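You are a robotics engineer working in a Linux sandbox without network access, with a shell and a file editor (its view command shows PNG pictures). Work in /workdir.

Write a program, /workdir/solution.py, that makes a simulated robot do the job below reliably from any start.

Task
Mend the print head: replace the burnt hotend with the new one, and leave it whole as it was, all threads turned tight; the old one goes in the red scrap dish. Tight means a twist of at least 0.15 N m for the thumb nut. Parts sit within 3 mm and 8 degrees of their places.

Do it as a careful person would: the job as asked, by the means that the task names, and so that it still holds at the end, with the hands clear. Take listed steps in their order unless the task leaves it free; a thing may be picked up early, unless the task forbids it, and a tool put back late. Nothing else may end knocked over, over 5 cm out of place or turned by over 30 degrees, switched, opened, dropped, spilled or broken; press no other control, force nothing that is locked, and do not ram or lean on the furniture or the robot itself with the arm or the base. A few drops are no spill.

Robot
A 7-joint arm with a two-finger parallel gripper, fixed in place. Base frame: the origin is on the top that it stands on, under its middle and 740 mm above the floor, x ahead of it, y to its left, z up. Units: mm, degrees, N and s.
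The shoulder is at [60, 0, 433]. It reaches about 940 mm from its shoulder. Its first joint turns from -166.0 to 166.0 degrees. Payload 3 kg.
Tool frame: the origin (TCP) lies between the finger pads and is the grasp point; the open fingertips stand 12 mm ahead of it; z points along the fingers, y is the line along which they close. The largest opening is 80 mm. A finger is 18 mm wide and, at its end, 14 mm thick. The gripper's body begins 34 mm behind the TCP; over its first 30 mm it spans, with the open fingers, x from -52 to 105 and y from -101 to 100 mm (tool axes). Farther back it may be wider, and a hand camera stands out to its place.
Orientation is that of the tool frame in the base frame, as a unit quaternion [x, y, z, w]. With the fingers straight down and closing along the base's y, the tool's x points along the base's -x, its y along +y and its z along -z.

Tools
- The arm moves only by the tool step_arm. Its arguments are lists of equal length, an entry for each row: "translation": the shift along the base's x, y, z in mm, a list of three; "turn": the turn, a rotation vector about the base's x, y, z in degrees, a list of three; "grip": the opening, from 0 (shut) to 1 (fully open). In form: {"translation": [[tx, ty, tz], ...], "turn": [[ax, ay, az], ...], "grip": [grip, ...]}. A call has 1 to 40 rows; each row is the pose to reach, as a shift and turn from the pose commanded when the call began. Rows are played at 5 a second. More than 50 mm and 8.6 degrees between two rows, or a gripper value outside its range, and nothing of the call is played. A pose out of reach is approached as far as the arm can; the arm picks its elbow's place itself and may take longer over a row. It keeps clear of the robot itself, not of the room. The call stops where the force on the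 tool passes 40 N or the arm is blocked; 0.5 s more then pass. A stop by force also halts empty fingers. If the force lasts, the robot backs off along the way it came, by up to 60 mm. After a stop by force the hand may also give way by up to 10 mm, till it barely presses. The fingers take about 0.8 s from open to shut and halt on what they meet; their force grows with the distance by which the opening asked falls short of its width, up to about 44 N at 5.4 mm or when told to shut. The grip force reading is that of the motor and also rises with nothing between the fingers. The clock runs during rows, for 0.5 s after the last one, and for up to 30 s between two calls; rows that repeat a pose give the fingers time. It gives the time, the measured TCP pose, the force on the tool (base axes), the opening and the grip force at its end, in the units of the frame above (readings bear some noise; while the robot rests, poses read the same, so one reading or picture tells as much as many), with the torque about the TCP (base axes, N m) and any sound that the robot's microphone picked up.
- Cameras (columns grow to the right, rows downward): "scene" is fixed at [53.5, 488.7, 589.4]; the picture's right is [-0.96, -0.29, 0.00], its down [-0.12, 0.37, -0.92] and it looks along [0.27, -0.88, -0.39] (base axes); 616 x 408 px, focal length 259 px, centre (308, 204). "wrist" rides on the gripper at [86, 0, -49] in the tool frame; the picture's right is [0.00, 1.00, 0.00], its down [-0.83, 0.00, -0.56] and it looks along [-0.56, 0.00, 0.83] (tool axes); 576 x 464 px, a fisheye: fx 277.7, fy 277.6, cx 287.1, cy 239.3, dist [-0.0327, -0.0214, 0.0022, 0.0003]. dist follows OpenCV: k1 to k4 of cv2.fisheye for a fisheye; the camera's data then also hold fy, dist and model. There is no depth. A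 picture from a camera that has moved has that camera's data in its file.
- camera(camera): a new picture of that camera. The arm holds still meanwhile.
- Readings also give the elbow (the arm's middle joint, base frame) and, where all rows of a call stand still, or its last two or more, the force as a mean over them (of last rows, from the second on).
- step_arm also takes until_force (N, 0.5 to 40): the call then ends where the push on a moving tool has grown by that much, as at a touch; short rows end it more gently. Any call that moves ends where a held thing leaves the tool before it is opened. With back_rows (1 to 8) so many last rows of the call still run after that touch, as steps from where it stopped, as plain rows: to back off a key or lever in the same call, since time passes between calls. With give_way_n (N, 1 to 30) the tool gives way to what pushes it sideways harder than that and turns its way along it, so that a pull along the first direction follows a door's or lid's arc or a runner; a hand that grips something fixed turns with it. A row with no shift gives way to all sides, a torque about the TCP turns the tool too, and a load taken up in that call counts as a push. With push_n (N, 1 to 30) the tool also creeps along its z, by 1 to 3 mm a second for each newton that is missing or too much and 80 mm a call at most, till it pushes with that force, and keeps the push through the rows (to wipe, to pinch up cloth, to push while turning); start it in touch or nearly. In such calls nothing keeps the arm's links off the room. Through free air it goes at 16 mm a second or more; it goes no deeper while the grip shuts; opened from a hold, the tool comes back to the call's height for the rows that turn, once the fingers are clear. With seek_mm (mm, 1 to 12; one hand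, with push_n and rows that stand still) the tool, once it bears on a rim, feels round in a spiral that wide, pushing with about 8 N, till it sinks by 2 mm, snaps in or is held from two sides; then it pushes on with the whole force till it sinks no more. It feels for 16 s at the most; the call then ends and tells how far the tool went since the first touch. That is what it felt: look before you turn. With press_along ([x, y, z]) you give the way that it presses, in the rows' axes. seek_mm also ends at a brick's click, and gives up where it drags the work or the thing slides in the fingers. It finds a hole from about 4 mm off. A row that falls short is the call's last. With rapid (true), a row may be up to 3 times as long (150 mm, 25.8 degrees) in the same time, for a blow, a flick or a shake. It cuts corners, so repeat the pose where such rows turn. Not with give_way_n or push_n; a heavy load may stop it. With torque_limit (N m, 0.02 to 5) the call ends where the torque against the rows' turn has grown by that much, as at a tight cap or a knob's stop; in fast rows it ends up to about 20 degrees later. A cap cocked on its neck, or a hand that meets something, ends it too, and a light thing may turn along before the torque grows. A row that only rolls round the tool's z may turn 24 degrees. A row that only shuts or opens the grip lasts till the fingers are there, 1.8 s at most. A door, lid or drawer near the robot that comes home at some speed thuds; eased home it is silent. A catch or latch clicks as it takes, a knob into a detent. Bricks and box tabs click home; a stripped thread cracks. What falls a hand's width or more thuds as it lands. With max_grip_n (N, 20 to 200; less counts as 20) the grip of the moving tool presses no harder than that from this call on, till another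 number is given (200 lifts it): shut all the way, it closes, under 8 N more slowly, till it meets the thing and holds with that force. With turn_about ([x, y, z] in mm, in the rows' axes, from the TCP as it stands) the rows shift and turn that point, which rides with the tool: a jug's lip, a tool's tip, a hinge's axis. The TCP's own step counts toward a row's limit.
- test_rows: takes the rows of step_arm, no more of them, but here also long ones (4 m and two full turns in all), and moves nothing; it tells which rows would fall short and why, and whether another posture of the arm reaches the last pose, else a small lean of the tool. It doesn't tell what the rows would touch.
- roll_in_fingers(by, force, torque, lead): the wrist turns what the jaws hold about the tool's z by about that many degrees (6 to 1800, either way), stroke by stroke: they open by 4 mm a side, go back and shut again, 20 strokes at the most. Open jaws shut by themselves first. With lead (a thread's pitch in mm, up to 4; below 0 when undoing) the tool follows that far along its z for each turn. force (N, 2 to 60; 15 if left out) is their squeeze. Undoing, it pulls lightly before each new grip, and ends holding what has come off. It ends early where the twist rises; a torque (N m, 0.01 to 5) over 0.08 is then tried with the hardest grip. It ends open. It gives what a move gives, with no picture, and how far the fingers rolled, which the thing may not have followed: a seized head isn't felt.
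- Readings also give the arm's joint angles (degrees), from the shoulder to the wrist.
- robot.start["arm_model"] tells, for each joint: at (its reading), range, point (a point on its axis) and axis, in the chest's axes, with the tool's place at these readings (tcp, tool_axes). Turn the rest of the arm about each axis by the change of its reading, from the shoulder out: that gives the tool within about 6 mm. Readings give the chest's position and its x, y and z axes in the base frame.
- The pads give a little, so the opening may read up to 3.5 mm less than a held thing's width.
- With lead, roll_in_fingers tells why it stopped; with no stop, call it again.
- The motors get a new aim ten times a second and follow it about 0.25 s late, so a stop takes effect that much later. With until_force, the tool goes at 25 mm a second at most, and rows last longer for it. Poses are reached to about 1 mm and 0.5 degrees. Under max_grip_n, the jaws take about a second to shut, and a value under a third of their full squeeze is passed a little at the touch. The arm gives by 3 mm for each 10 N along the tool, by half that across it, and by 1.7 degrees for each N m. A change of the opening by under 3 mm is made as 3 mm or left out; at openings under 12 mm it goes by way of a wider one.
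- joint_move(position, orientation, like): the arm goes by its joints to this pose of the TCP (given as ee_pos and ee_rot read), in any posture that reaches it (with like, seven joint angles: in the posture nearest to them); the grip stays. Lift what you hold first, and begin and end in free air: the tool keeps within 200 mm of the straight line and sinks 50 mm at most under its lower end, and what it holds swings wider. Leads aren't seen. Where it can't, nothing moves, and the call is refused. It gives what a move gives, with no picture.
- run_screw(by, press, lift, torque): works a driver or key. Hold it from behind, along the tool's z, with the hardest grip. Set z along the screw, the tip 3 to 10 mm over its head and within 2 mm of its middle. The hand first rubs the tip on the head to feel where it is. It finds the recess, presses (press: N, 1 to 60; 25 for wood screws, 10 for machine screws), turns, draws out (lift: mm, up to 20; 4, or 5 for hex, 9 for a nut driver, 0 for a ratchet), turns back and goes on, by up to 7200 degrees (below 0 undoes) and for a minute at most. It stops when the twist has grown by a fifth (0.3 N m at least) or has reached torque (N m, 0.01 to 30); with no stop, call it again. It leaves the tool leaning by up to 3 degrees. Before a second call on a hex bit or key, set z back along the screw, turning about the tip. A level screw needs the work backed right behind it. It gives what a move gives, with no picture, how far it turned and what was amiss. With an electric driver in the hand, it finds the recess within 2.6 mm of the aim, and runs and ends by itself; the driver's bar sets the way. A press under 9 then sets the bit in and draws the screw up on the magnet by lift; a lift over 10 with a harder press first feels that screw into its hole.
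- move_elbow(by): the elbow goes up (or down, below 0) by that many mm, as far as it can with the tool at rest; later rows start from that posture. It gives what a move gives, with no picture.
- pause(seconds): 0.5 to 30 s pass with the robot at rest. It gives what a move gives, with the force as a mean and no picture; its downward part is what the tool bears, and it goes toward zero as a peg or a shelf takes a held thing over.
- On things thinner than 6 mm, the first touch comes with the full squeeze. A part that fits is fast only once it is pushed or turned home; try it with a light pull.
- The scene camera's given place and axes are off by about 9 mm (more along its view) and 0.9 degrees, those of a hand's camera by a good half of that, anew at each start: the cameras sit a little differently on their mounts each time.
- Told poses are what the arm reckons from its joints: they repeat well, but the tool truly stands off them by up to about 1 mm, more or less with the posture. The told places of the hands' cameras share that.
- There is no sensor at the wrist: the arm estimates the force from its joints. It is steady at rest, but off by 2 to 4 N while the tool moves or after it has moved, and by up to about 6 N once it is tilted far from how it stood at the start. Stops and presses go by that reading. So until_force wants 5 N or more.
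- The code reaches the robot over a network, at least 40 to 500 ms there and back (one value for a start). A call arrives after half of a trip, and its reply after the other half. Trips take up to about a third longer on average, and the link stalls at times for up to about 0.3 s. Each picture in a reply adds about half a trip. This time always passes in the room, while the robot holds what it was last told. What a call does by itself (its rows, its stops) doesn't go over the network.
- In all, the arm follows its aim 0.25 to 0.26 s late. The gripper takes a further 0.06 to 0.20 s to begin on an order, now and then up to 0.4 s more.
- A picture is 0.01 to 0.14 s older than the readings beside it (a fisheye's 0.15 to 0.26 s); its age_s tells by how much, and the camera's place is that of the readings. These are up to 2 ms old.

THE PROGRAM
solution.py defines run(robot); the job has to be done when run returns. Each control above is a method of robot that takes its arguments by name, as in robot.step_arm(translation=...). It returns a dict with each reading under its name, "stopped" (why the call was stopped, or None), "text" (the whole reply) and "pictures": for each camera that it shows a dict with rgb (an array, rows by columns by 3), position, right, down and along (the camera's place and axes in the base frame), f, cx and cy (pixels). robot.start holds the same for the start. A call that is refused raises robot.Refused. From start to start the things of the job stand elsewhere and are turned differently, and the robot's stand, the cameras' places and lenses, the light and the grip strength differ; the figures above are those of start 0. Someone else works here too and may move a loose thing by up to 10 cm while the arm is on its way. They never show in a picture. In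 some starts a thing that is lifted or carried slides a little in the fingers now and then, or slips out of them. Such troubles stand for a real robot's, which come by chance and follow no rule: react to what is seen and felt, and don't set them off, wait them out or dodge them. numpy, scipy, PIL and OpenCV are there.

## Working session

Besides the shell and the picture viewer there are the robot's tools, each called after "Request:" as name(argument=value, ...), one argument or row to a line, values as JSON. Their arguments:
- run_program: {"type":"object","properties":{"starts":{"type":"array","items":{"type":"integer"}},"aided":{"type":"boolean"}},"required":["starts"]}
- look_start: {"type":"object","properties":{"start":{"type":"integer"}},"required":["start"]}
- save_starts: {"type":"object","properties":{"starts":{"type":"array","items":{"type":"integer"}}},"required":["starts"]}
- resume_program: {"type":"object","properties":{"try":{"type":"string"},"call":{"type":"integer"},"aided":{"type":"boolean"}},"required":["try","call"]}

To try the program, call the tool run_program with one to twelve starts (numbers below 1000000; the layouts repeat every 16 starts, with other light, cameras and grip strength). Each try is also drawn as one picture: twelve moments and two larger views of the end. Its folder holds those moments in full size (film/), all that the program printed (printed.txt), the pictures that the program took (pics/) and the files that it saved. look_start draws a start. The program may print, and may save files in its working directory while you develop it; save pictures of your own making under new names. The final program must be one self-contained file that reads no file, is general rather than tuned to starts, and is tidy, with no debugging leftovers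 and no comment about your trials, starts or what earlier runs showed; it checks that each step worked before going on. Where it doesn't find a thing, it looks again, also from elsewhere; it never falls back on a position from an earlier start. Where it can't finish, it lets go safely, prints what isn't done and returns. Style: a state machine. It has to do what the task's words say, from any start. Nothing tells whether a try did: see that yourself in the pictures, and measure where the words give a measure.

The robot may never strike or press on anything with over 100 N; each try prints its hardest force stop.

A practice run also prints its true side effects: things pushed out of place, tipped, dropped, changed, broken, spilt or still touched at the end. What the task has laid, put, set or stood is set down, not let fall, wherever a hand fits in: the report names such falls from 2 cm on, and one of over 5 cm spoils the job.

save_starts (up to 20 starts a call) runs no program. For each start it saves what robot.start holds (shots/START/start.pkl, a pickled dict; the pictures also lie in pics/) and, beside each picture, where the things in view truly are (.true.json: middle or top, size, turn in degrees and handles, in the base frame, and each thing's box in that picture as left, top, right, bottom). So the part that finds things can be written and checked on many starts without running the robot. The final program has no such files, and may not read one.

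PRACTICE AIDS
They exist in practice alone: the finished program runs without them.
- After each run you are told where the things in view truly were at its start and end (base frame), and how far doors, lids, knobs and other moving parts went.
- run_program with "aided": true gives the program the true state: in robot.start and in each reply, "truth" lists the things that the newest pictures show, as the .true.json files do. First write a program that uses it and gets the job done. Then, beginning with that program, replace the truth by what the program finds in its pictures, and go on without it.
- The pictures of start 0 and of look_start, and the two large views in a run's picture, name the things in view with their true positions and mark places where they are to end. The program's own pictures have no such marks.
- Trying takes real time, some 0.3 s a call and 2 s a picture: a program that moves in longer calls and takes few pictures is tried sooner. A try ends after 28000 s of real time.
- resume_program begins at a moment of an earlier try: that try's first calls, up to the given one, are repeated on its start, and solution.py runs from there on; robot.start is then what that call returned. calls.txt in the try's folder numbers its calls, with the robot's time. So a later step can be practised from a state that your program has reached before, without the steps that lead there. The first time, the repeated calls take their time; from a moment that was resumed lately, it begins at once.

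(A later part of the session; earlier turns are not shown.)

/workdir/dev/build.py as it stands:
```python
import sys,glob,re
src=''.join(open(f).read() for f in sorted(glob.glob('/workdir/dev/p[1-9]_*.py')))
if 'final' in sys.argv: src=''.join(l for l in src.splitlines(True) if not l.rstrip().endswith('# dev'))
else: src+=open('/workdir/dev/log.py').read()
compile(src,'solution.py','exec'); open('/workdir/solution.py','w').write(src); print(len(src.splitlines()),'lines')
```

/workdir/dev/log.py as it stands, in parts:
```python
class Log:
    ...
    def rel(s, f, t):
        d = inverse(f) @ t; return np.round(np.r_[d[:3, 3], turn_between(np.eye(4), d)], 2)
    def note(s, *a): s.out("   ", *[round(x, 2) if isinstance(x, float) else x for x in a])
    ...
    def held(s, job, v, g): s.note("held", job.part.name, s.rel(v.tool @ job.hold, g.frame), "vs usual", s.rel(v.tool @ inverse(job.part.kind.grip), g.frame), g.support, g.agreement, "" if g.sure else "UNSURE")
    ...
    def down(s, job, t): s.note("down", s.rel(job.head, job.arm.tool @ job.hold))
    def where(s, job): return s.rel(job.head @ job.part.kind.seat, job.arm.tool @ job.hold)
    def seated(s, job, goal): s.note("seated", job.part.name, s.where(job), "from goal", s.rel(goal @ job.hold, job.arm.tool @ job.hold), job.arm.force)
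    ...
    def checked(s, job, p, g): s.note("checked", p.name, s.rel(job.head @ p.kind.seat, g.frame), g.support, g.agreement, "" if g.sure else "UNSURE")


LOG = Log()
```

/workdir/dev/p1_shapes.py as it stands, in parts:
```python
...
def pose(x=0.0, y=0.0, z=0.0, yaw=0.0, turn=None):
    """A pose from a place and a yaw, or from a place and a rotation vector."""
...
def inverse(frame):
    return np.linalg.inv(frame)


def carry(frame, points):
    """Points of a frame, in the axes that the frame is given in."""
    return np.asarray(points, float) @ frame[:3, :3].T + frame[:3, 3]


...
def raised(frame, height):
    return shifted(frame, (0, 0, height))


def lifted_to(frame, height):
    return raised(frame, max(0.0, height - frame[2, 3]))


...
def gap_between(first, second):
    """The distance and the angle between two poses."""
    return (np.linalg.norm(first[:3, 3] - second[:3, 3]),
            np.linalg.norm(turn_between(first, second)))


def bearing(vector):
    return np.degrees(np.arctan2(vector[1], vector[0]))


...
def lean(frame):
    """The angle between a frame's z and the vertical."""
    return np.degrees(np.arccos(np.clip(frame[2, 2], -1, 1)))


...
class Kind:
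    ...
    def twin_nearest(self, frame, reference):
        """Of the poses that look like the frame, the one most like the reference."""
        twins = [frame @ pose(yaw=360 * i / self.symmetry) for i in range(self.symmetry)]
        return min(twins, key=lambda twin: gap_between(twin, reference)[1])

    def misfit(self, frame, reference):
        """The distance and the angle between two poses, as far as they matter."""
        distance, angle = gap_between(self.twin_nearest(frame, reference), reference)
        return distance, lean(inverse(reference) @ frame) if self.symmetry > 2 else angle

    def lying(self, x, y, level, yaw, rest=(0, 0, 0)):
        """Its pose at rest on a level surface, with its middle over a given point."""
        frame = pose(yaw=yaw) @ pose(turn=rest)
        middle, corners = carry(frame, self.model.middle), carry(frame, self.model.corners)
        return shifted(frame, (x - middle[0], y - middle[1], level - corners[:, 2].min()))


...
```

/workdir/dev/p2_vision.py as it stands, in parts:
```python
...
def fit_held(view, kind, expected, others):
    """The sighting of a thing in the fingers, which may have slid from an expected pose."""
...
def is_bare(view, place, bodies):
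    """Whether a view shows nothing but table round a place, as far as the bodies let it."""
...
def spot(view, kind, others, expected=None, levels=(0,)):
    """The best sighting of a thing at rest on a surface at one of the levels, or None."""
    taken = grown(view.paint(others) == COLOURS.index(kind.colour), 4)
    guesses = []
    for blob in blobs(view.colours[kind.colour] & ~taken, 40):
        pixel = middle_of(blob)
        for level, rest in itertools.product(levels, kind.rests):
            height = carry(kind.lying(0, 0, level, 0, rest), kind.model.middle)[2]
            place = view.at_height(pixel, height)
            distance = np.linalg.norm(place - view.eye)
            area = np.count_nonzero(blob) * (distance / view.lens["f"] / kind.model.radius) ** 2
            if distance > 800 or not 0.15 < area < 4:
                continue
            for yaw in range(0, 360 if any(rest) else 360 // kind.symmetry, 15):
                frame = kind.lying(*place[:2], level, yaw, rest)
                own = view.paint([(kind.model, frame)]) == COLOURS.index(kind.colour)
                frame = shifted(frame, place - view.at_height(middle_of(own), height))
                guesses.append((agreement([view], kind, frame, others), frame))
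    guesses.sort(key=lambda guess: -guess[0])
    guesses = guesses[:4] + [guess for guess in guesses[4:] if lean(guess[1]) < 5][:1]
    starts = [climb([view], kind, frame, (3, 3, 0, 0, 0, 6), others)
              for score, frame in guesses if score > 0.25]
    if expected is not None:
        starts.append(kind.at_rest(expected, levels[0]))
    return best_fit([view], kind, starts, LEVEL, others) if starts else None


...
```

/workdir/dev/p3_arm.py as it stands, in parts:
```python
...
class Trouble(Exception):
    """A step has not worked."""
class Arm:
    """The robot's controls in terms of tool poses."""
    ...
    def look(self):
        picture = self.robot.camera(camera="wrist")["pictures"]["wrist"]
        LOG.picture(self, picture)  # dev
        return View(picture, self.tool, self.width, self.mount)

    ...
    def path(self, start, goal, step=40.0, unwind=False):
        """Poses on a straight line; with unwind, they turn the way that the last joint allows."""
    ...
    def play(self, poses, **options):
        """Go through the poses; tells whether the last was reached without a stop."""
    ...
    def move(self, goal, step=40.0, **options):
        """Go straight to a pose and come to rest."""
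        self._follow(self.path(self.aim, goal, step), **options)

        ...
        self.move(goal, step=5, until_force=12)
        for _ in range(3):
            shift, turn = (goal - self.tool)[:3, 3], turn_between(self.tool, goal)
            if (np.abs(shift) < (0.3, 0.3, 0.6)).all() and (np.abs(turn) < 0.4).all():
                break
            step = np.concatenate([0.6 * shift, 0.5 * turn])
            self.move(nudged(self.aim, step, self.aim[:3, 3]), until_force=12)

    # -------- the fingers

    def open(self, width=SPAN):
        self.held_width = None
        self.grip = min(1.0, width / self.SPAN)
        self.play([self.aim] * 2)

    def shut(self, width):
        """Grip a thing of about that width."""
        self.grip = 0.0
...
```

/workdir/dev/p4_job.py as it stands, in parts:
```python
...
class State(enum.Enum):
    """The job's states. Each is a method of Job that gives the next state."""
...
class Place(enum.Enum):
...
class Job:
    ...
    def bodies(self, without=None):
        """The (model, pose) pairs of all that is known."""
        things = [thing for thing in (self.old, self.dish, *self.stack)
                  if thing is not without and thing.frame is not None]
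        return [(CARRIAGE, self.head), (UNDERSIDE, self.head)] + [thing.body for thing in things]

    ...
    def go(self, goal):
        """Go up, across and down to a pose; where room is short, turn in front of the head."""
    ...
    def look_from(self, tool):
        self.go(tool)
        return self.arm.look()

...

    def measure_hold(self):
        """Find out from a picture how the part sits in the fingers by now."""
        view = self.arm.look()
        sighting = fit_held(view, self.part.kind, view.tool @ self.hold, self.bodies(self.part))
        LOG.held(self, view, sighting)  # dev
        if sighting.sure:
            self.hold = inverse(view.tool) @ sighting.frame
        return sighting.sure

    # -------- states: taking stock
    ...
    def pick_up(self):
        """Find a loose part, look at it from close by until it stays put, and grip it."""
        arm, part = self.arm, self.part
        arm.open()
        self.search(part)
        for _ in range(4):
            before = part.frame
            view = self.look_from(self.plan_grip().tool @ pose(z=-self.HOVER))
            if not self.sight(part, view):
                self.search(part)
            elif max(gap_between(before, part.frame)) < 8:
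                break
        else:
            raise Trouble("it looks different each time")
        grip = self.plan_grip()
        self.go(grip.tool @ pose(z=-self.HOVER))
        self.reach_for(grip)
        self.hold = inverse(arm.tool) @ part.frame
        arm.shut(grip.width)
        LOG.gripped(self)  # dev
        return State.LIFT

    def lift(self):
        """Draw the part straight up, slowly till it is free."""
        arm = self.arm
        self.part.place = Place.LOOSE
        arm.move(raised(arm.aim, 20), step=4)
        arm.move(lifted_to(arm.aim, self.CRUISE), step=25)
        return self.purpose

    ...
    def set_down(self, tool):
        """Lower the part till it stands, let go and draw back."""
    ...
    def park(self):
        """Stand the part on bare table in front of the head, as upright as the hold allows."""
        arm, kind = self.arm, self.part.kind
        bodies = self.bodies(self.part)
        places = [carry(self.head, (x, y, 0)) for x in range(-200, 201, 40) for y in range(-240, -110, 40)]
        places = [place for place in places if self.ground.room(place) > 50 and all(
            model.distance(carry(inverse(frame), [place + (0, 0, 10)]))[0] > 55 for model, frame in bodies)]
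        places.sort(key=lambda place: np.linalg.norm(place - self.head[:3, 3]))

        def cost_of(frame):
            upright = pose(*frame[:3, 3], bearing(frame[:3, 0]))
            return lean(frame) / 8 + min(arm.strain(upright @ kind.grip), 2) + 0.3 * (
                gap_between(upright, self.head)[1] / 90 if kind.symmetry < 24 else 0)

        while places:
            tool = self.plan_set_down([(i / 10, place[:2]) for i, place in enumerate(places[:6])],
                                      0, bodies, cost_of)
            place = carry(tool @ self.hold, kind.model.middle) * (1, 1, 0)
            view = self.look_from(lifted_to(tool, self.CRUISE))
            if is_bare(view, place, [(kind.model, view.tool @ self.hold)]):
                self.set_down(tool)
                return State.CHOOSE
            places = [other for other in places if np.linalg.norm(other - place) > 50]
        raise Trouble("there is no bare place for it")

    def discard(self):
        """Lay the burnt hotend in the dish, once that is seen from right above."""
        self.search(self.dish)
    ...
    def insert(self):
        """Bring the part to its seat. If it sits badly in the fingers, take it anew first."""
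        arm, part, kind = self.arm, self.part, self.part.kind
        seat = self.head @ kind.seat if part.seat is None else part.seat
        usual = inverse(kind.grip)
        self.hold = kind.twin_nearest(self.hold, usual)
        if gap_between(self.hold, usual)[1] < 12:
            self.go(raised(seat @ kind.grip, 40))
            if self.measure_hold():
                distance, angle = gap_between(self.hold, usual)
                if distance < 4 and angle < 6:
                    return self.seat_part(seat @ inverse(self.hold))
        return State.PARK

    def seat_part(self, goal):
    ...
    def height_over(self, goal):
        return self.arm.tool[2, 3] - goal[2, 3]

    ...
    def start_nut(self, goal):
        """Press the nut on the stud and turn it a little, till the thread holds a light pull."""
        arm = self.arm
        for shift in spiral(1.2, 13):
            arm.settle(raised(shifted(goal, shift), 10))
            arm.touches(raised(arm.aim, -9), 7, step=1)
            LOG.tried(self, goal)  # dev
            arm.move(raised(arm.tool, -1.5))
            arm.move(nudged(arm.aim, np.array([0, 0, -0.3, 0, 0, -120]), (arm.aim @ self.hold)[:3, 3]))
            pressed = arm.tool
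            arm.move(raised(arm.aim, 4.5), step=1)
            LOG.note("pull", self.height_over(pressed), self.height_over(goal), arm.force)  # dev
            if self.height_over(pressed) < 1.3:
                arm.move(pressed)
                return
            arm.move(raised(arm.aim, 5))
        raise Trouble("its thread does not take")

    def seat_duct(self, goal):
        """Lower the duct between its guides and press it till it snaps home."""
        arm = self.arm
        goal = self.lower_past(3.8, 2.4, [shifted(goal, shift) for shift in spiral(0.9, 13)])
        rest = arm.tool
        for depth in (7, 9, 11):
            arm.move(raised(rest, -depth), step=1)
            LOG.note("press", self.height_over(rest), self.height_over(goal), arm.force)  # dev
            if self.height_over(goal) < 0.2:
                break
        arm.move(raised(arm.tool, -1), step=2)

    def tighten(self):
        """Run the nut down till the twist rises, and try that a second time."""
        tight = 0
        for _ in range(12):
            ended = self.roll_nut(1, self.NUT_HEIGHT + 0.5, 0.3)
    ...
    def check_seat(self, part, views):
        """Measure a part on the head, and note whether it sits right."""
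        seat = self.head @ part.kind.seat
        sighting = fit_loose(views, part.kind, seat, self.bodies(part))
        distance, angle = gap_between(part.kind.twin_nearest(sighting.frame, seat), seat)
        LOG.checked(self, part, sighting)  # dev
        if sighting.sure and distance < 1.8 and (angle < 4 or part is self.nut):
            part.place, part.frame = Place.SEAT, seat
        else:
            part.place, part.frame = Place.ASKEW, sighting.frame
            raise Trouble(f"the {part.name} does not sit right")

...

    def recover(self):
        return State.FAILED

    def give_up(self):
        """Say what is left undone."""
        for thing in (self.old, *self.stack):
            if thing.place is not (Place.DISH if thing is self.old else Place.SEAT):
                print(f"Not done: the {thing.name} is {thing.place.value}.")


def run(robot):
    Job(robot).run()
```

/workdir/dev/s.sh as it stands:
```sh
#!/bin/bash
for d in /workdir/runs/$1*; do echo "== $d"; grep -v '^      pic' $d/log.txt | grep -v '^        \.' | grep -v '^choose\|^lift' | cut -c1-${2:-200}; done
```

```bash
cd /workdir/dev; python - <<'E'
s=open('p2_vision.py').read()
s=s.replace('''    if expected is not None:
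        starts.append(kind.at_rest(expected, levels[0]))
''','''    if expected is not None and lean(expected) < 25:
        starts.append(kind.lying(*carry(expected, kind.model.middle)[:2], 0, bearing(expected[:3, 0])))
''')
open('p2_vision.py','w').write(s)

s=open('p4_job.py').read()
def rep(a,b):
    global s
    assert s.count(a)==1,(s.count(a),a)
    s=s.replace(a,b)
rep('''    def measure_hold(self):
        """Find out from a picture how the part sits in the fingers by now."""
        view = self.arm.look()
        sighting = fit_held(view, self.part.kind, view.tool @ self.hold, self.bodies(self.part))
        LOG.held(self, view, sighting)  # dev
        if sighting.sure:
            self.hold = inverse(view.tool) @ sighting.frame
        return sighting.sure
''','''    def hold_is_steady(self, view):
        """Note how the part sits in the fingers by now; tells whether that is plainly as before."""
        kind, expected = self.part.kind, view.tool @ self.hold
        sighting = fit_held(view, kind, expected, self.bodies(self.part))
        LOG.held(self, view, sighting)  # dev
        if sighting.sure:
            self.hold = inverse(view.tool) @ sighting.frame
        return sighting.sure and max(kind.misfit(sighting.frame, expected)) < 4
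''')
rep('''            elif max(gap_between(before, part.frame)) < 8:''','''            elif max(part.kind.misfit(before, part.frame)) < 8:''')
rep('''gap_between(upright, self.head)[1] / 90 if kind.symmetry < 24 else 0)''','''gap_between(upright, self.head)[1] / 90 if kind.symmetry <= 2 else 0)''')
rep('''            view = self.look_from(lifted_to(tool, self.CRUISE))
            if is_bare(view, place, [(kind.model, view.tool @ self.hold)]):
                self.set_down(tool)
                return State.CHOOSE
            places = [other for other in places if np.linalg.norm(other - place) > 50]
''','''            view = self.look_from(lifted_to(tool, self.CRUISE))
            hold = self.hold
            self.hold_is_steady(view)
            if not is_bare(view, place, [(kind.model, view.tool @ self.hold)]):
                places = [other for other in places if np.linalg.norm(other - place) > 50]
            elif max(kind.misfit(self.hold, hold)) < 6:
                self.set_down(tool)
                return State.CHOOSE
''')
rep('''        if gap_between(self.hold, usual)[1] < 12:
            self.go(raised(seat @ kind.grip, 40))
            if self.measure_hold():
                distance, angle = gap_between(self.hold, usual)
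                if distance < 4 and angle < 6:
                    return self.seat_part(seat @ inverse(self.hold))
        return State.PARK
''','''        if kind.misfit(self.hold, usual)[1] < 12:
            steady = self.hold_is_steady(self.look_from(raised(seat @ kind.grip, 40)))
            distance, angle = kind.misfit(self.hold, usual)
            if steady and distance < 4 and angle < 6:
                return self.seat_part(seat @ inverse(self.hold))
        raise Trouble("it has to be taken anew")
''')
rep('''        rest = arm.tool
        for depth in (7, 9, 11):
            arm.move(raised(rest, -depth), step=1)
            LOG.note("press", self.height_over(rest), self.height_over(goal), arm.force)  # dev
            if self.height_over(goal) < 0.2:
                break
        arm.move(raised(arm.tool, -1), step=2)
''','''        rest = arm.tool
        for depth in (8, 11, 14):
            press = raised(rest, -depth)
            arm.play(arm.path(arm.aim, press, 1.5) + [press])
            LOG.note("press", self.height_over(rest), self.height_over(goal), arm.force)  # dev
            if arm.resists_pull(2.5):
                arm.play(arm.path(arm.aim, press, 1.5) + [press])
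                LOG.note("press", self.height_over(rest), self.height_over(goal), arm.force)  # dev
                arm.move(raised(arm.tool, -0.5), step=2)
                return
        raise Trouble("it does not snap home")
''')
rep('''            pressed = arm.tool
            arm.move(raised(arm.aim, 4.5), step=1)
            LOG.note("pull", self.height_over(pressed), self.height_over(goal), arm.force)  # dev
            if self.height_over(pressed) < 1.3:
                arm.move(pressed)
                return
            arm.move(raised(arm.aim, 5))
''','''            if arm.resists_pull(3.5):
                arm.move(arm.tool)
                return
            arm.move(raised(arm.aim, 5))
''')
rep('''        distance, angle = gap_between(part.kind.twin_nearest(sighting.frame, seat), seat)
        LOG.checked(self, part, sighting)  # dev
        if sighting.sure and distance < 1.8 and (angle < 4 or part is self.nut):''','''        distance, angle = part.kind.misfit(sighting.frame, seat)
        LOG.checked(self, part, sighting)  # dev
        if sighting.sure and distance < 2.2 and angle < 5:''')
rep('''    def recover(self):
        return State.FAILED
''','''    def recover(self):
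        """Get clear. A part that is still held is put down; any other is looked for anew."""
        arm, part = self.arm, self.part
        if self.ground is None:
            return State.FIND_HEAD
        if arm.held_width:
            self.lift()
            return State.DISCARD if part is self.old else State.PARK
        if self.hold is not None and part.place is Place.LOOSE:
            part.frame = arm.tool @ self.hold
            LOG.dropped(self)  # dev
        self.hold = None
        arm.open(min(arm.width + 12, Arm.SPAN) if arm.tool[2, 3] < self.CRUISE - 5 else Arm.SPAN)
        arm.move(arm.aim @ pose(z=-30), step=10)
        return State.CHOOSE
''')
open('p4_job.py','w').write(s)

s=open('p3_arm.py').read()
rep('''    # -------- the fingers
''','''    def resists_pull(self, height):
        """Aim that much higher than the tool stands; tells whether the held thing stays put."""
        before = self.tool[2, 3]
        self.move(raised(self.aim, before + height - self.aim[2, 3]), step=1.5)
        LOG.note("pull", self.tool[2, 3] - before, self.force)  # dev
        return self.tool[2, 3] - before < 0.35 * height

    # -------- the fingers
''')
open('p3_arm.py','w').write(s)
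s=open('log.py').read()
rep('''    def where(s''','''    def dropped(s, job):
        s.note("dropped at", s.rel(job.head, job.part.frame))
    def where(s''')
open('log.py','w').write(s)
E
python build.py
```

```text
1666 lines
```

Request:
run_program(
  starts=[0,1,2,4],
  aided=true,
)

```text
start 0: the program ran to its end; ended at 746 s after 254 calls; force stops 0; side effects: none; picture: runs/026_start0/film.png
truly, at the start (base frame, mm): new hotend middle [698.0, 244.0, 11.0], turned 87.0 degrees; hotend clamp middle [600.0, 218.0, 67.0], turned 0.0 degrees; thumb nut middle [620.0, 218.0, 78.0], turned 0.0 degrees; fan duct middle [600.0, 189.0, 55.0], turned 0.0 degrees; burnt hotend middle [600.0, 194.0, 50.0], turned 0.0 degrees; red scrap dish inside top [892.0, 181.0, 4.0], turned 27.0 degrees
truly, at the end (base frame, mm): new hotend middle [600.0, 194.0, 50.0], turned 0.0 degrees; hotend clamp middle [600.0, 218.0, 67.0], turned 1.0 degrees; thumb nut middle [620.0, 218.0, 78.0], turned 133.0 degrees; fan duct middle [600.0, 189.0, 55.0], turned 0.0 degrees; burnt hotend middle [869.0, 170.0, 15.0], turned -60.0 degrees; red scrap dish inside top [892.0, 181.0, 4.0], turned 27.0 degrees; red scrap dish middle [892.0, 181.0, 14.0], turned 27.0 degrees; stepper motor middle [980.0, 57.0, 31.0], turned -10.0 degrees; leaflet middle [679.0, 521.0, 133.0], turned -4.0 degrees
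Done: the new hotend is in, the head is whole, the burnt one is in the dish.

start 1: the program ran to its end; ended at 615 s after 259 calls; force stops 0; side effects: ph clamp is still touched; picture: runs/026_start1/film.png
truly, at the start (base frame, mm): new hotend middle [17.0, 559.0, 11.0], turned -78.0 degrees; hotend clamp middle [164.0, 543.0, 67.0], turned 45.0 degrees; thumb nut middle [178.0, 557.0, 78.0], turned 45.0 degrees; fan duct middle [184.0, 523.0, 55.0], turned 45.0 degrees; burnt hotend middle [181.0, 526.0, 50.0], turned 45.0 degrees; red scrap dish inside top [327.0, 551.0, 4.0], turned 60.0 degrees; red scrap dish middle [327.0, 551.0, 14.0], turned 60.0 degrees; leaflet middle [29.0, 830.0, 133.0], turned 46.0 degrees
truly, at the end (base frame, mm): new hotend middle [181.0, 526.0, 50.0], turned 45.0 degrees; hotend clamp middle [164.0, 543.0, 106.0], turned 45.0 degrees; thumb nut middle [210.0, 385.0, 10.0], turned 105.0 degrees; fan duct middle [266.0, 441.0, 21.0], turned 30.0 degrees; burnt hotend middle [326.0, 552.0, 15.0], turned 30.0 degrees; red scrap dish inside top [327.0, 551.0, 4.0], turned 60.0 degrees; red scrap dish middle [327.0, 551.0, 14.0], turned 60.0 degrees; leaflet middle [29.0, 830.0, 133.0], turned 46.0 degrees; stepper motor middle [546.0, 698.0, 31.0], turned 35.0 degrees
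clamp, insert: it has to be taken anew
clamp, insert: it has to be taken anew
clamp, insert: it has to be taken anew
clamp, insert: it has to be taken anew
clamp, insert: it has to be taken anew
clamp, insert: it has to be taken anew
Not done: the clamp is lying loose.
Not done: the thumb nut is lying loose.
Not done: the fan duct is lying loose.

start 2: the program ran to its end; ended at 768 s after 293 calls; force stops 0; side effects: none; picture: runs/026_start2/film.png
truly, at the start (base frame, mm): new hotend middle [276.0, 326.0, 11.0], turned 145.0 degrees; hotend clamp middle [550.0, 318.0, 67.0], turned 0.0 degrees; thumb nut middle [570.0, 318.0, 78.0], turned 0.0 degrees; fan duct middle [550.0, 289.0, 55.0], turned 0.0 degrees; burnt hotend middle [550.0, 294.0, 50.0], turned 0.0 degrees; red scrap dish inside top [765.0, 210.0, 4.0], turned 22.0 degrees
truly, at the end (base frame, mm): new hotend middle [550.0, 293.0, 50.0], turned 0.0 degrees; hotend clamp middle [551.0, 318.0, 67.0], turned 0.0 degrees; thumb nut middle [570.0, 318.0, 78.0], turned 82.0 degrees; fan duct middle [550.0, 289.0, 55.0], turned 0.0 degrees; burnt hotend middle [766.0, 211.0, 15.0], turned -30.0 degrees; red scrap dish inside top [765.0, 210.0, 4.0], turned 22.0 degrees; red scrap dish middle [765.0, 210.0, 14.0], turned 22.0 degrees; leaflet middle [433.0, 548.0, 133.0], turned 11.0 degrees; stepper motor middle [930.0, 157.0, 31.0], turned -10.0 degrees
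new hotend, insert: it has to be taken anew
Done: the new hotend is in, the head is whole, the burnt one is in the dish.

start 4: the program ran to its end; ended at 371 s after 127 calls; force stops 0; side effects: none; picture: runs/026_start4/film.png
truly, at the start (base frame, mm): new hotend middle [166.0, 705.0, 11.0], turned -66.0 degrees; hotend clamp middle [199.0, 649.0, 67.0], turned 45.0 degrees; thumb nut middle [213.0, 663.0, 78.0], turned 45.0 degrees; fan duct middle [220.0, 629.0, 55.0], turned 45.0 degrees; burnt hotend middle [216.0, 632.0, 50.0], turned 45.0 degrees; red scrap dish inside top [348.0, 731.0, 4.0], turned 56.0 degrees
truly, at the end (base frame, mm): new hotend middle [166.0, 705.0, 11.0], turned -66.0 degrees; hotend clamp middle [387.0, 577.0, 9.0], turned 60.0 degrees; thumb nut middle [246.0, 491.0, 10.0], turned 150.0 degrees; fan duct middle [302.0, 549.0, 21.0], turned 30.0 degrees; burnt hotend middle [350.0, 731.0, 15.0], turned 14.0 degrees; red scrap dish inside top [349.0, 731.0, 4.0], turned 56.0 degrees; red scrap dish middle [349.0, 731.0, 14.0], turned 56.0 degrees; leaflet middle [-38.0, 758.0, 133.0], turned 40.0 degrees; stepper motor middle [582.0, 804.0, 31.0], turned 35.0 degrees; temperature tower middle [270.0, 1115.0, 34.0], turned 37.0 degrees
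new hotend, pick_up: the fingers have no room to take it
new hotend, pick_up: the fingers have no room to take it
new hotend, pick_up: the fingers have no room to take it
new hotend, pick_up: the fingers have no room to take it
new hotend, pick_up: the fingers have no room to take it
new hotend, pick_up: the fingers have no room to take it
Not done: the new hotend is lying loose.
Not done: the clamp is lying loose.
Not done: the thumb nut is lying loose.
Not done: the fan duct is lying loose.
```

```bash
cd /workdir/dev; ./s.sh 026_start0 170; ./s.sh 026_start1 170
```

```text
== /workdir/runs/026_start0
find_head  call 0 t 0.0
measure_head  call 4 t 4.0
    head [600.08 193.28   0.    -0.    -0.     0.1 ] mount [-3.37 -2.33 -0.16 -0.64 -0.1  -0.91] [0.6  0.62 0.52 0.62 0.57]
survey  call 19 t 25.1
    sight scrap dish [290.9  -10.06  -0.09   0.     0.    28.02] 0.41 0.96 
    sight new hotend [97.94 50.98 -0.01  0.   -0.   87.88] 0.44 0.74 
take_off fan duct call 19 t 25.1
    seat fan duct [-0.03  0.16 -0.48  0.23 -0.02 -0.1 ] 0.53 0.75 
    gripped fan duct [-0.15 -0.34  0.2   0.08 -0.08 -0.1 ] 40.8 [ 0.6  1.  -2.2]
park fan duct call 28 t 44.2
    firm [ 0.1  -0.06 -0.74  0.31  0.11  0.08] 0.61 0.8 slid [ 0.07  0.24 -0.77  0.61  0.17  0.15] 0.62 0.8
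    held fan duct [ 0.1  -0.06 -0.74  0.31  0.11  0.08] vs usual [ 0.1  -0.06 -0.74  0.31  0.11  0.08] 0.61 0.8 
    down [   0.47 -119.74   -0.45    0.57    0.15  -14.73]
take_off thumb nut call 34 t 55.1
    seat thumb nut [ 0.04 -0.    0.18  0.15  0.1   0.01] 0.69 0.86 
    gripped thumb nut [  0.08   1.07   9.3   -0.11   0.33 156.23] 22.8 [ 0.6  0.5 -4. ]
park thumb nut call 54 t 259.8
    firm [ 0.35  1.57 -0.1  -0.35 -0.08 19.98] 0.66 0.87 slid [ 0.53  1.38 -0.2  -1.53 -0.76 15.29] 0.72 0.87
    held thumb nut [ 0.35  1.57 -0.1  -0.35 -0.08 19.98] vs usual [ 0.35  1.57 -5.6  -0.35 -0.08 19.98] 0.66 0.87 
    down [  82.34 -120.14   -1.91   -0.34    0.11  -40.1 ]
take_off clamp call 61 t 276.9
    seat clamp [-0.48  0.5  -0.51 -0.06 -0.04  0.22] 0.65 0.63 
    gripped clamp [-0.23  0.12  0.2  -0.34  0.    0.01] 15.4 [ 0.   0.2 -2. ]
park clamp call 70 t 291.6
    firm [ 0.63  0.02 -0.31  0.04  0.34 -0.16] 0.74 0.93 slid [ 0.5   0.05 -0.24  0.33  0.69 -0.11] 0.78 0.93
    held clamp [ 0.63  0.02 -0.31  0.04  0.34 -0.16] vs usual [ 0.63  0.02 -0.31  0.04  0.34 -0.16] 0.74 0.93 
    down [ -78.69 -119.65   -0.91   -0.      0.35   14.8 ]
take_off burnt hotend call 76 t 302.6
    gripped burnt hotend [-0.04  0.4  -0.4  -0.08 -0.08  0.22] 20.4 [ 2.   0.4 -1.4]
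discard burnt hotend call 84 t 317.8
    sight scrap dish [290.2  -13.01   0.08   0.    -0.    26.94] 0.33 0.93 
    sight scrap dish [289.27 -14.47   0.24   0.01   0.    27.19] 0.28 0.95 
    down [278.64 -18.89  17.93  27.1  -15.64 -58.68]
pick_up new hotend call 93 t 338.5
    sight new hotend [97.92 50.26 -0.14  0.   -0.   87.35] 0.62 0.87 
    sight new hotend [159.74  38.15  -0.23   0.    -0.    87.81] 0.63 0.89 
    sight new hotend [159.53  38.11  -0.09   0.01  -0.    87.73] 0.66 0.81 
    gripped new hotend [ 0.   -0.03  0.1  -0.11 -0.   -0.  ] 20.4 [ 2.5 -2.  -2.6]
insert new hotend call 109 t 367.9
    firm [ 0.24 -0.12 -0.32 -0.18 -0.03  0.12] 0.53 0.58 slid [ 0.31 -0.15 -0.39 -0.39 -0.15  0.02] 0.53 0.58
    held new hotend [ 0.24 -0.12 -0.32 -0.18 -0.03  0.12] vs usual [-0.13  0.52 -0.41 -0.17  0.09  0.13] 0.53 0.58 
    walls [2.09 0.59 1.89] [ 0.39  1.79  2.99 -0.33  0.09 -0.14]
    seated new hotend [ 0.11  1.82 -0.71 -0.25  0.01 -0.14] from goal [ 0.11  1.82 -0.71 -0.25  0.01 -0.14] [ 1.  -0.3  1.6]
verify new hotend call 121 t 390.4
    checked new hotend [ 0.19  1.02 -0.2   0.42 -0.08 -0.05] 0.6 0.88 
pick_up clamp call 129 t 399.7
    sight clamp [ -80.01 -120.31   -0.26   -0.     -0.     14.9 ] 0.74 0.85 
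    sight clamp [ -80.32 -120.06   -0.26    0.     -0.01   14.87] 0.73 0.92 
    gripped clamp [ 0.    0.   -0.   -0.    0.   -0.47] 15.1 [ 1.7 -0.2 -2.3]
insert clamp call 142 t 420.9
    firm [ 1.2  -0.45 -0.25 -0.06 -0.11  0.3 ] 0.63 0.92 slid [ 2.21 -0.34 -0.96 -0.09 -0.87  0.34] 0.68 0.92
    held clamp [ 1.2  -0.45 -0.25 -0.06 -0.11  0.3 ] vs usual [ 1.04 -0.43 -0.5  -0.09 -0.35  0.11] 0.63 0.92 
    tried [-0.48  0.5  -0.51  0.22] -> [0.04 0.16 9.7  0.12] [ 2.8  1.1 -2.3]
    tried [ 0.02  0.1  -0.51  0.22] -> [ 0.14 -0.14  1.4   0.12] [ 2.2  0.2 -2.3]
    seated clamp [ 0.64 -0.04 -0.5   0.14 -0.12  0.12] from goal [ 1.12 -0.55  0.01  0.21 -0.07 -0.11] [ 2.6 -0.4 -2.7]
verify clamp call 152 t 437.9
    checked clamp [-0.26 -0.06  0.11  1.77  0.21  0.46] 0.68 0.83 
pick_up thumb nut call 161 t 450.8
    sight thumb nut [  81.15 -120.88   -0.12    0.01    0.    -40.81] 0.68 0.91 
    sight thumb nut [  80.64 -120.75   -0.08    0.01   -0.      0.83] 0.69 0.87 
    gripped thumb nut [-0.07  0.07  0.1  -0.   -0.    0.  ] 22.8 [ 1.7 -0.2 -3. ]
insert thumb nut call 174 t 471.9
    firm [-0.76 -0.11 -0.04  0.08  0.06  0.04] 0.66 0.85 slid [-0.56 -0.7   0.85  1.43 -0.22 -0.37] 0.72 0.83
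    held thumb nut [-0.76 -0.11 -0.04  0.08  0.06  0.04] vs usual [-0.39  0.19  0.09 -0.03 -0.06 -0.06] 0.66 0.85 
    tried [ 0.04 -0.    0.18  0.01] -> [-0.35  0.2   4.99 -0.24] [ 1.3  0.  -1.7]
    pull 0.1 [ 4.4  4.3 -8.6]
    seated thumb nut [  -0.25    1.23    4.39    0.32   -0.19 -120.18] from goal [  -0.3     1.24    4.21    0.33   -0.41 -120.19] [ 1.9  1.2 -2.4]
tighten thumb nut call 187 t 494.6
verify thumb nut call 208 t 669.0
    checked thumb nut [ 0.22  0.27  0.2   0.86 -0.6   0.28] 0.76 0.88 
pick_up fan duct call 217 t 681.0
    sight fan duct [   0.35 -119.04   -0.3     0.01   -0.    -13.91] 0.59 0.7 
    sight fan duct [   0.51 -119.46   -0.32    0.     -0.01  165.24] 0.68 0.7 
    gripped fan duct [-0.07  0.05 -0.   -0.46 -0.22  0.  ] 41.0 [ 1.4 -0.9 -4.3]
insert fan duct call 230 t 704.5
    firm [-0.   -0.57 -0.14  0.26  0.14 -0.03] 0.55 0.69 slid [-0.07 -0.08 -0.02  1.01  0.29 -0.11] 0.57 0.69
    held fan duct [-0.   -0.57 -0.14  0.26  0.14 -0.03] vs usual [-0.17 -0.48 -0.45  0.13 -0.05  0.02] 0.55 0.69 
    tried [-0.03  0.16 -0.48 -0.1 ] -> [0.18 0.28 0.75 0.08] [ 0.2 -0.2 -3.3]
    press -0.5 0.73 [-7.9 -2.9 16.3]
    pull 2.3 [ 0.9  0.1 -3.6]
    press -1.2 0.03 [-10.2  -4.1  21.7]
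    pull 0.0 [ 2.5  0.7 -7.7]
    press -1.3 -0.07 [-10.3  -4.   21.7]
    seated fan duct [ 0.06  0.08 -0.55  0.21 -0.29 -0.01] from goal [ 0.09 -0.08 -0.07 -0.02 -0.27  0.1 ] [-0.7 -0.6  0.4]
verify fan duct call 243 t 730.1
    checked fan duct [ 0.24  0.19 -0.22 -0.72  0.05  0.05] 0.52 0.76 
inspect  call 252 t 740.5
== /workdir/runs/026_start1
find_head  call 0 t 0.0
measure_head  call 4 t 4.9
    head [180.63 526.21   0.    -0.    -0.    45.2 ] mount [-9.32 -6.38 10.51 -0.96  0.23  0.14] [0.66 0.68 0.53 0.7  0.57]
survey  call 19 t 25.6
    sight scrap dish [120.05 -84.48  -0.23   0.     0.01  15.49] 0.33 0.92 
    sight new hotend [ -93.23  140.76    0.01   -0.      0.   -122.92] 0.46 0.65 
take_off fan duct call 19 t 25.6
    seat fan duct [-0.27 -0.16 -0.21  0.32 -0.03  0.15] 0.56 0.73 
    gripped fan duct [ 0.03  0.2  -0.4   0.13 -0.31  0.03] 40.8 [-0.6  0.5 -0.2]
park fan duct call 28 t 44.9
    firm [-0.24 -0.43  0.07  0.24  0.12  0.1 ] 0.58 0.74 slid [-0.26 -0.34  0.12  0.43  0.14  0.13] 0.59 0.74
    held fan duct [-0.24 -0.43  0.07  0.24  0.12  0.1 ] vs usual [-0.24 -0.43  0.07  0.24  0.12  0.1 ] 0.58 0.74 
    down [   0.59 -119.67   -0.33    0.35   -0.12  -14.95]
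take_off thumb nut call 34 t 56.0
    seat thumb nut [-0.34 -0.11 -0.02  0.03  0.02  0.04] 0.71 0.9 
    gripped thumb nut [  0.15   0.27   8.4    0.01  -0.   167.98] 23.0 [ 0.6 -0.9 -3.3]
park thumb nut call 54 t 258.5
    firm [-0.43  1.13  0.94  0.07 -0.01 15.01] 0.54 0.31 slid [-0.41  0.97  1.05  0.2   0.07 15.29] 0.54 0.31
    held thumb nut [-0.43  1.13  0.94  0.07 -0.01 15.01] vs usual [-0.43  1.13 -4.56  0.07 -0.01 15.01] 0.54 0.31 UNSURE
    down [ -79.59 -120.06   -1.6     0.05   -0.1   -45.2 ]
take_off clamp call 61 t 275.1
    seat clamp [ 0.03  0.07 -0.12  0.24 -0.07  0.38] 0.72 0.6 
    gripped clamp [ 0.08  0.09  0.4   0.11 -0.04  0.08] 15.4 [-0.2 -1.3  2.6]
park clamp call 70 t 289.6
    firm [ 0.13 -0.02 -0.14  0.2  -0.06 -0.04] 0.64 0.08 slid [ 0.41  0.07 -0.3   0.86 -0.26  0.01] 0.68 0.08
    held clamp [ 0.13 -0.02 -0.14  0.2  -0.06 -0.04] vs usual [ 0.13 -0.02 -0.14  0.2  -0.06 -0.04] 0.64 0.08 UNSURE
    down [-159.3  -119.85    0.1    -0.04   -0.1    30.1 ]
take_off burnt hotend call 76 t 301.2
    gripped burnt hotend [ 0.01 -0.07  0.01 -0.21 -0.08 -0.12] 20.8 [-0.8 -0.3 -1.6]
discard burnt hotend call 84 t 316.4
    sight scrap dish [120.84 -83.89  -0.28   0.     0.    15.31] 0.27 0.92 
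    sight scrap dish [121.18 -86.19   0.     0.01   0.    15.37] 0.39 0.93 
    down [120.44 -85.08   4.38   0.11   0.05 -15.2 ]
pick_up new hotend call 92 t 330.1
    sight new hotend [ -91.93  139.93   -0.26   -0.      0.01 -122.79] 0.75 0.84 
    sight new hotend [ -46.56  104.41   -0.03   -0.      0.   -124.03] 0.43 0.74 
    sight new hotend [ -47.33  104.93    0.02    0.     -0.   -123.32] 0.67 0.65 
    gripped new hotend [-0.13  0.02  0.1   0.01  0.11 -0.  ] 20.8 [ 0.  -1.1  2.6]
insert new hotend call 109 t 361.6
    firm [-0.49 -0.01 -0.13 -0.06 -0.01  0.48] 0.64 0.5 slid [-0.5  -0.05 -0.13 -0.13 -0.04  0.54] 0.65 0.5
    held new hotend [-0.49 -0.01 -0.13 -0.06 -0.01  0.48] vs usual [-0.16 -0.33 -0.12 -0.04  0.1   0.43] 0.64 0.5 
    walls [ 1.01 -0.4   0.94] [ 0.1   0.9   2.79 -0.15  0.07 -0.06]
    seated new hotend [ 0.19  0.44 -0.22  0.    0.    0.05] from goal [ 0.19  0.44 -0.22  0.    0.    0.05] [-1.4 -0.9  5.2]
verify new hotend call 121 t 386.1
    checked new hotend [ 0.18  0.22 -0.11  0.23  0.8   0.08] 0.66 0.82 
pick_up clamp call 129 t 395.8
    sight clamp [-159.13 -119.81   -0.29    0.      0.     30.19] 0.84 0.84 
    sight clamp [-159.31 -119.61   -0.03    0.01   -0.     29.92] 0.69 0.8 
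    gripped clamp [-0.15 -0.36 -0.    0.34 -0.12 -0.41] 15.4 [-0.8  0.5  0.1]
insert clamp call 141 t 416.7
    firm [ 0.44  0.22 -0.16  0.12 -0.06  0.52] 0.79 0.4 slid [ 0.51  0.29 -0.2   0.43 -0.08  0.61] 0.79 0.4
    held clamp [ 0.44  0.22 -0.16  0.12 -0.06  0.52] vs usual [ 0.24  0.16 -0.3   0.32 -0.37  0.18] 0.79 0.4 UNSURE
TROUBLE <run_path>.Trouble: it has to be taken anew
recover clamp call 144 t 419.9
park clamp call 146 t 423.5
    firm [ 0.25 -0.04 -0.57  0.1  -0.01  0.6 ] 0.74 0.14 slid [ 0.58  0.07 -0.78  0.39 -0.16  0.76] 0.78 0.14
    held clamp [ 0.25 -0.04 -0.57  0.1  -0.01  0.6 ] vs usual [ 0.05 -0.1  -0.71  0.31 -0.31  0.26] 0.74 0.14 UNSURE
    down [   0.5  -199.96   -0.25    0.14   -0.23   14.71]
pick_up clamp call 152 t 435.1
    sight clamp [  -0.33 -197.96   -0.21    0.01    0.01   15.69] 0.81 0.84 
    sight clamp [  -0.48 -198.02   -0.13    0.01    0.     15.3 ] 0.68 0.81 
    gripped clamp [ 0.01  0.15  0.1   0.51 -0.03  0.06] 15.4 [0.2 0.5 0.4]
insert clamp call 164 t 455.2
    firm [-0.14 -0.27 -0.25  0.14 -0.08  0.51] 0.76 0.39 slid [ 0.05 -0.18 -0.35  0.46 -0.14  0.62] 0.78 0.39
    held clamp [-0.14 -0.27 -0.25  0.14 -0.08  0.51] vs usual [-0.4   0.1  -0.26  0.3  -0.04  0.25] 0.76 0.39 UNSURE
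TROUBLE <run_path>.Trouble: it has to be taken anew
recover clamp call 167 t 458.6
park clamp call 169 t 462.3
    firm [-0.21  0.34 -0.36  0.12 -0.02  0.45] 0.56 0.1 slid [ 0.01  0.4  -0.49  0.4  -0.15  0.55] 0.55 0.1
    held clamp [-0.21  0.34 -0.36  0.12 -0.02  0.45] vs usual [-0.46  0.7  -0.37  0.28  0.01  0.19] 0.56 0.1 UNSURE
    down [   0.53 -199.51    0.08    0.22   -0.09   14.79]
pick_up clamp call 175 t 474.6
    sight clamp [  -0.52 -198.42   -0.27    0.01    0.01   15.6 ] 0.85 0.84 
    sight clamp [  -0.89 -198.27   -0.21    0.01   -0.     15.38] 0.72 0.82 
    gripped clamp [ 0.   0.   0.1  0.  -0.  -0. ] 15.4 [0.2 0.3 2.2]
insert clamp call 187 t 494.7
    firm [ 0.44  0.46 -0.05  0.18 -0.13  0.21] 0.74 0.4 slid [ 0.48  0.53 -0.06  0.74 -0.18  0.25] 0.77 0.41
    held clamp [ 0.44  0.46 -0.05  0.18 -0.13  0.21] vs usual [ 0.72  0.24 -0.44  0.16 -0.39  0.12] 0.74 0.4 UNSURE
TROUBLE <run_path>.Trouble: it has to be taken anew
recover clamp call 190 t 498.0
park clamp call 192 t 501.7
    firm [ 0.38  0.54 -0.27  0.16 -0.09  0.17] 0.7 0.18 slid [ 0.73  0.64 -0.46  0.75 -0.32  0.22] 0.72 0.19
    held clamp [ 0.38  0.54 -0.27  0.16 -0.09  0.17] vs usual [ 0.66  0.31 -0.66  0.14 -0.36  0.09] 0.7 0.18 UNSURE
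    down [   0.79 -200.35   -0.     -0.08   -0.21   14.81]
pick_up clamp call 198 t 513.3
    sight clamp [   0.35 -199.85   -0.16    0.01    0.01   15.2 ] 0.79 0.85 
    sight clamp [  -0.13 -199.82   -0.21    0.01    0.     15.21] 0.67 0.8 
    gripped clamp [-0.05  0.09  0.1  -0.   -0.   -0.  ] 15.4 [0.7 1.3 0.6]
insert clamp call 210 t 533.2
    firm [ 0.09  0.22 -0.29  0.17 -0.04  0.31] 0.75 0.4 slid [ 0.1   0.28 -0.31  0.8  -0.05  0.4 ] 0.78 0.41
    held clamp [ 0.09  0.22 -0.29  0.17 -0.04  0.31] vs usual [ 0.23  0.23 -0.29  0.12 -0.14  0.2 ] 0.75 0.4 UNSURE
TROUBLE <run_path>.Trouble: it has to be taken anew
recover clamp call 213 t 536.5
park clamp call 215 t 540.4
    firm [ 0.1   0.47 -0.15  0.16 -0.04  0.27] 0.71 0.15 slid [ 0.29  0.56 -0.25  0.7  -0.12  0.35] 0.74 0.16
    held clamp [ 0.1   0.47 -0.15  0.16 -0.04  0.27] vs usual [ 0.24  0.49 -0.15  0.11 -0.14  0.16] 0.71 0.15 UNSURE
    down [   0.65 -199.61   -0.51    0.01    0.     14.7 ]
pick_up clamp call 221 t 552.0
    sight clamp [  -0.25 -199.78   -0.2     0.01    0.01   15.11] 0.77 0.83 
    sight clamp [  -0.63 -199.83   -0.3     0.01    0.     15.05] 0.69 0.81 
    gripped clamp [-0.09 -0.05  0.    0.   -0.   -0.  ] 15.4 [-0.7  0.2  1.7]
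insert clamp call 233 t 572.4
    firm [ 0.28  0.13  0.34  0.17 -0.21  0.08] 0.71 0.4 slid [ 0.29  0.17  0.35  0.69 -0.32  0.09] 0.74 0.4
    held clamp [ 0.28  0.13  0.34  0.17 -0.21  0.08] vs usual [ 0.52  0.27  0.25  0.49 -0.13  0.07] 0.71 0.4 UNSURE
TROUBLE <run_path>.Trouble: it has to be taken anew
recover clamp call 236 t 575.6
park clamp call 238 t 579.3
    firm [ 0.54 -0.01  0.14  0.19 -0.15 -0.  ] 0.7 0.13 slid [ 0.7   0.06  0.07  0.8  -0.31  0.  ] 0.74 0.13
    held clamp [ 0.54 -0.01  0.14  0.19 -0.15 -0.  ] vs usual [ 0.78  0.14  0.05  0.51 -0.06 -0.01] 0.7 0.13 UNSURE
    down [   0.77 -200.04   -0.4     0.26    0.02   15.05]
pick_up clamp call 244 t 591.5
    sight clamp [   0.83 -200.13   -0.24    0.      0.01   15.36] 0.73 0.84 
    sight clamp [   0.48 -199.96   -0.21    0.01    0.     15.13] 0.74 0.82 
    gripped clamp [ 0.   0.   0.1 -0.   0.  -0. ] 15.4 [ 0.9  0.3 -0.8]
insert clamp call 256 t 611.5
    firm [ 0.11 -0.14 -0.49  0.21 -0.02  0.16] 0.76 0.4 slid [ 0.24 -0.06 -0.56  0.81 -0.04  0.22] 0.78 0.4
    held clamp [ 0.11 -0.14 -0.49  0.21 -0.02  0.16] vs usual [ 0.27 -0.11 -0.29  0.21 -0.02  0.24] 0.76 0.4 UNSURE
TROUBLE <run_path>.Trouble: it has to be taken anew
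```

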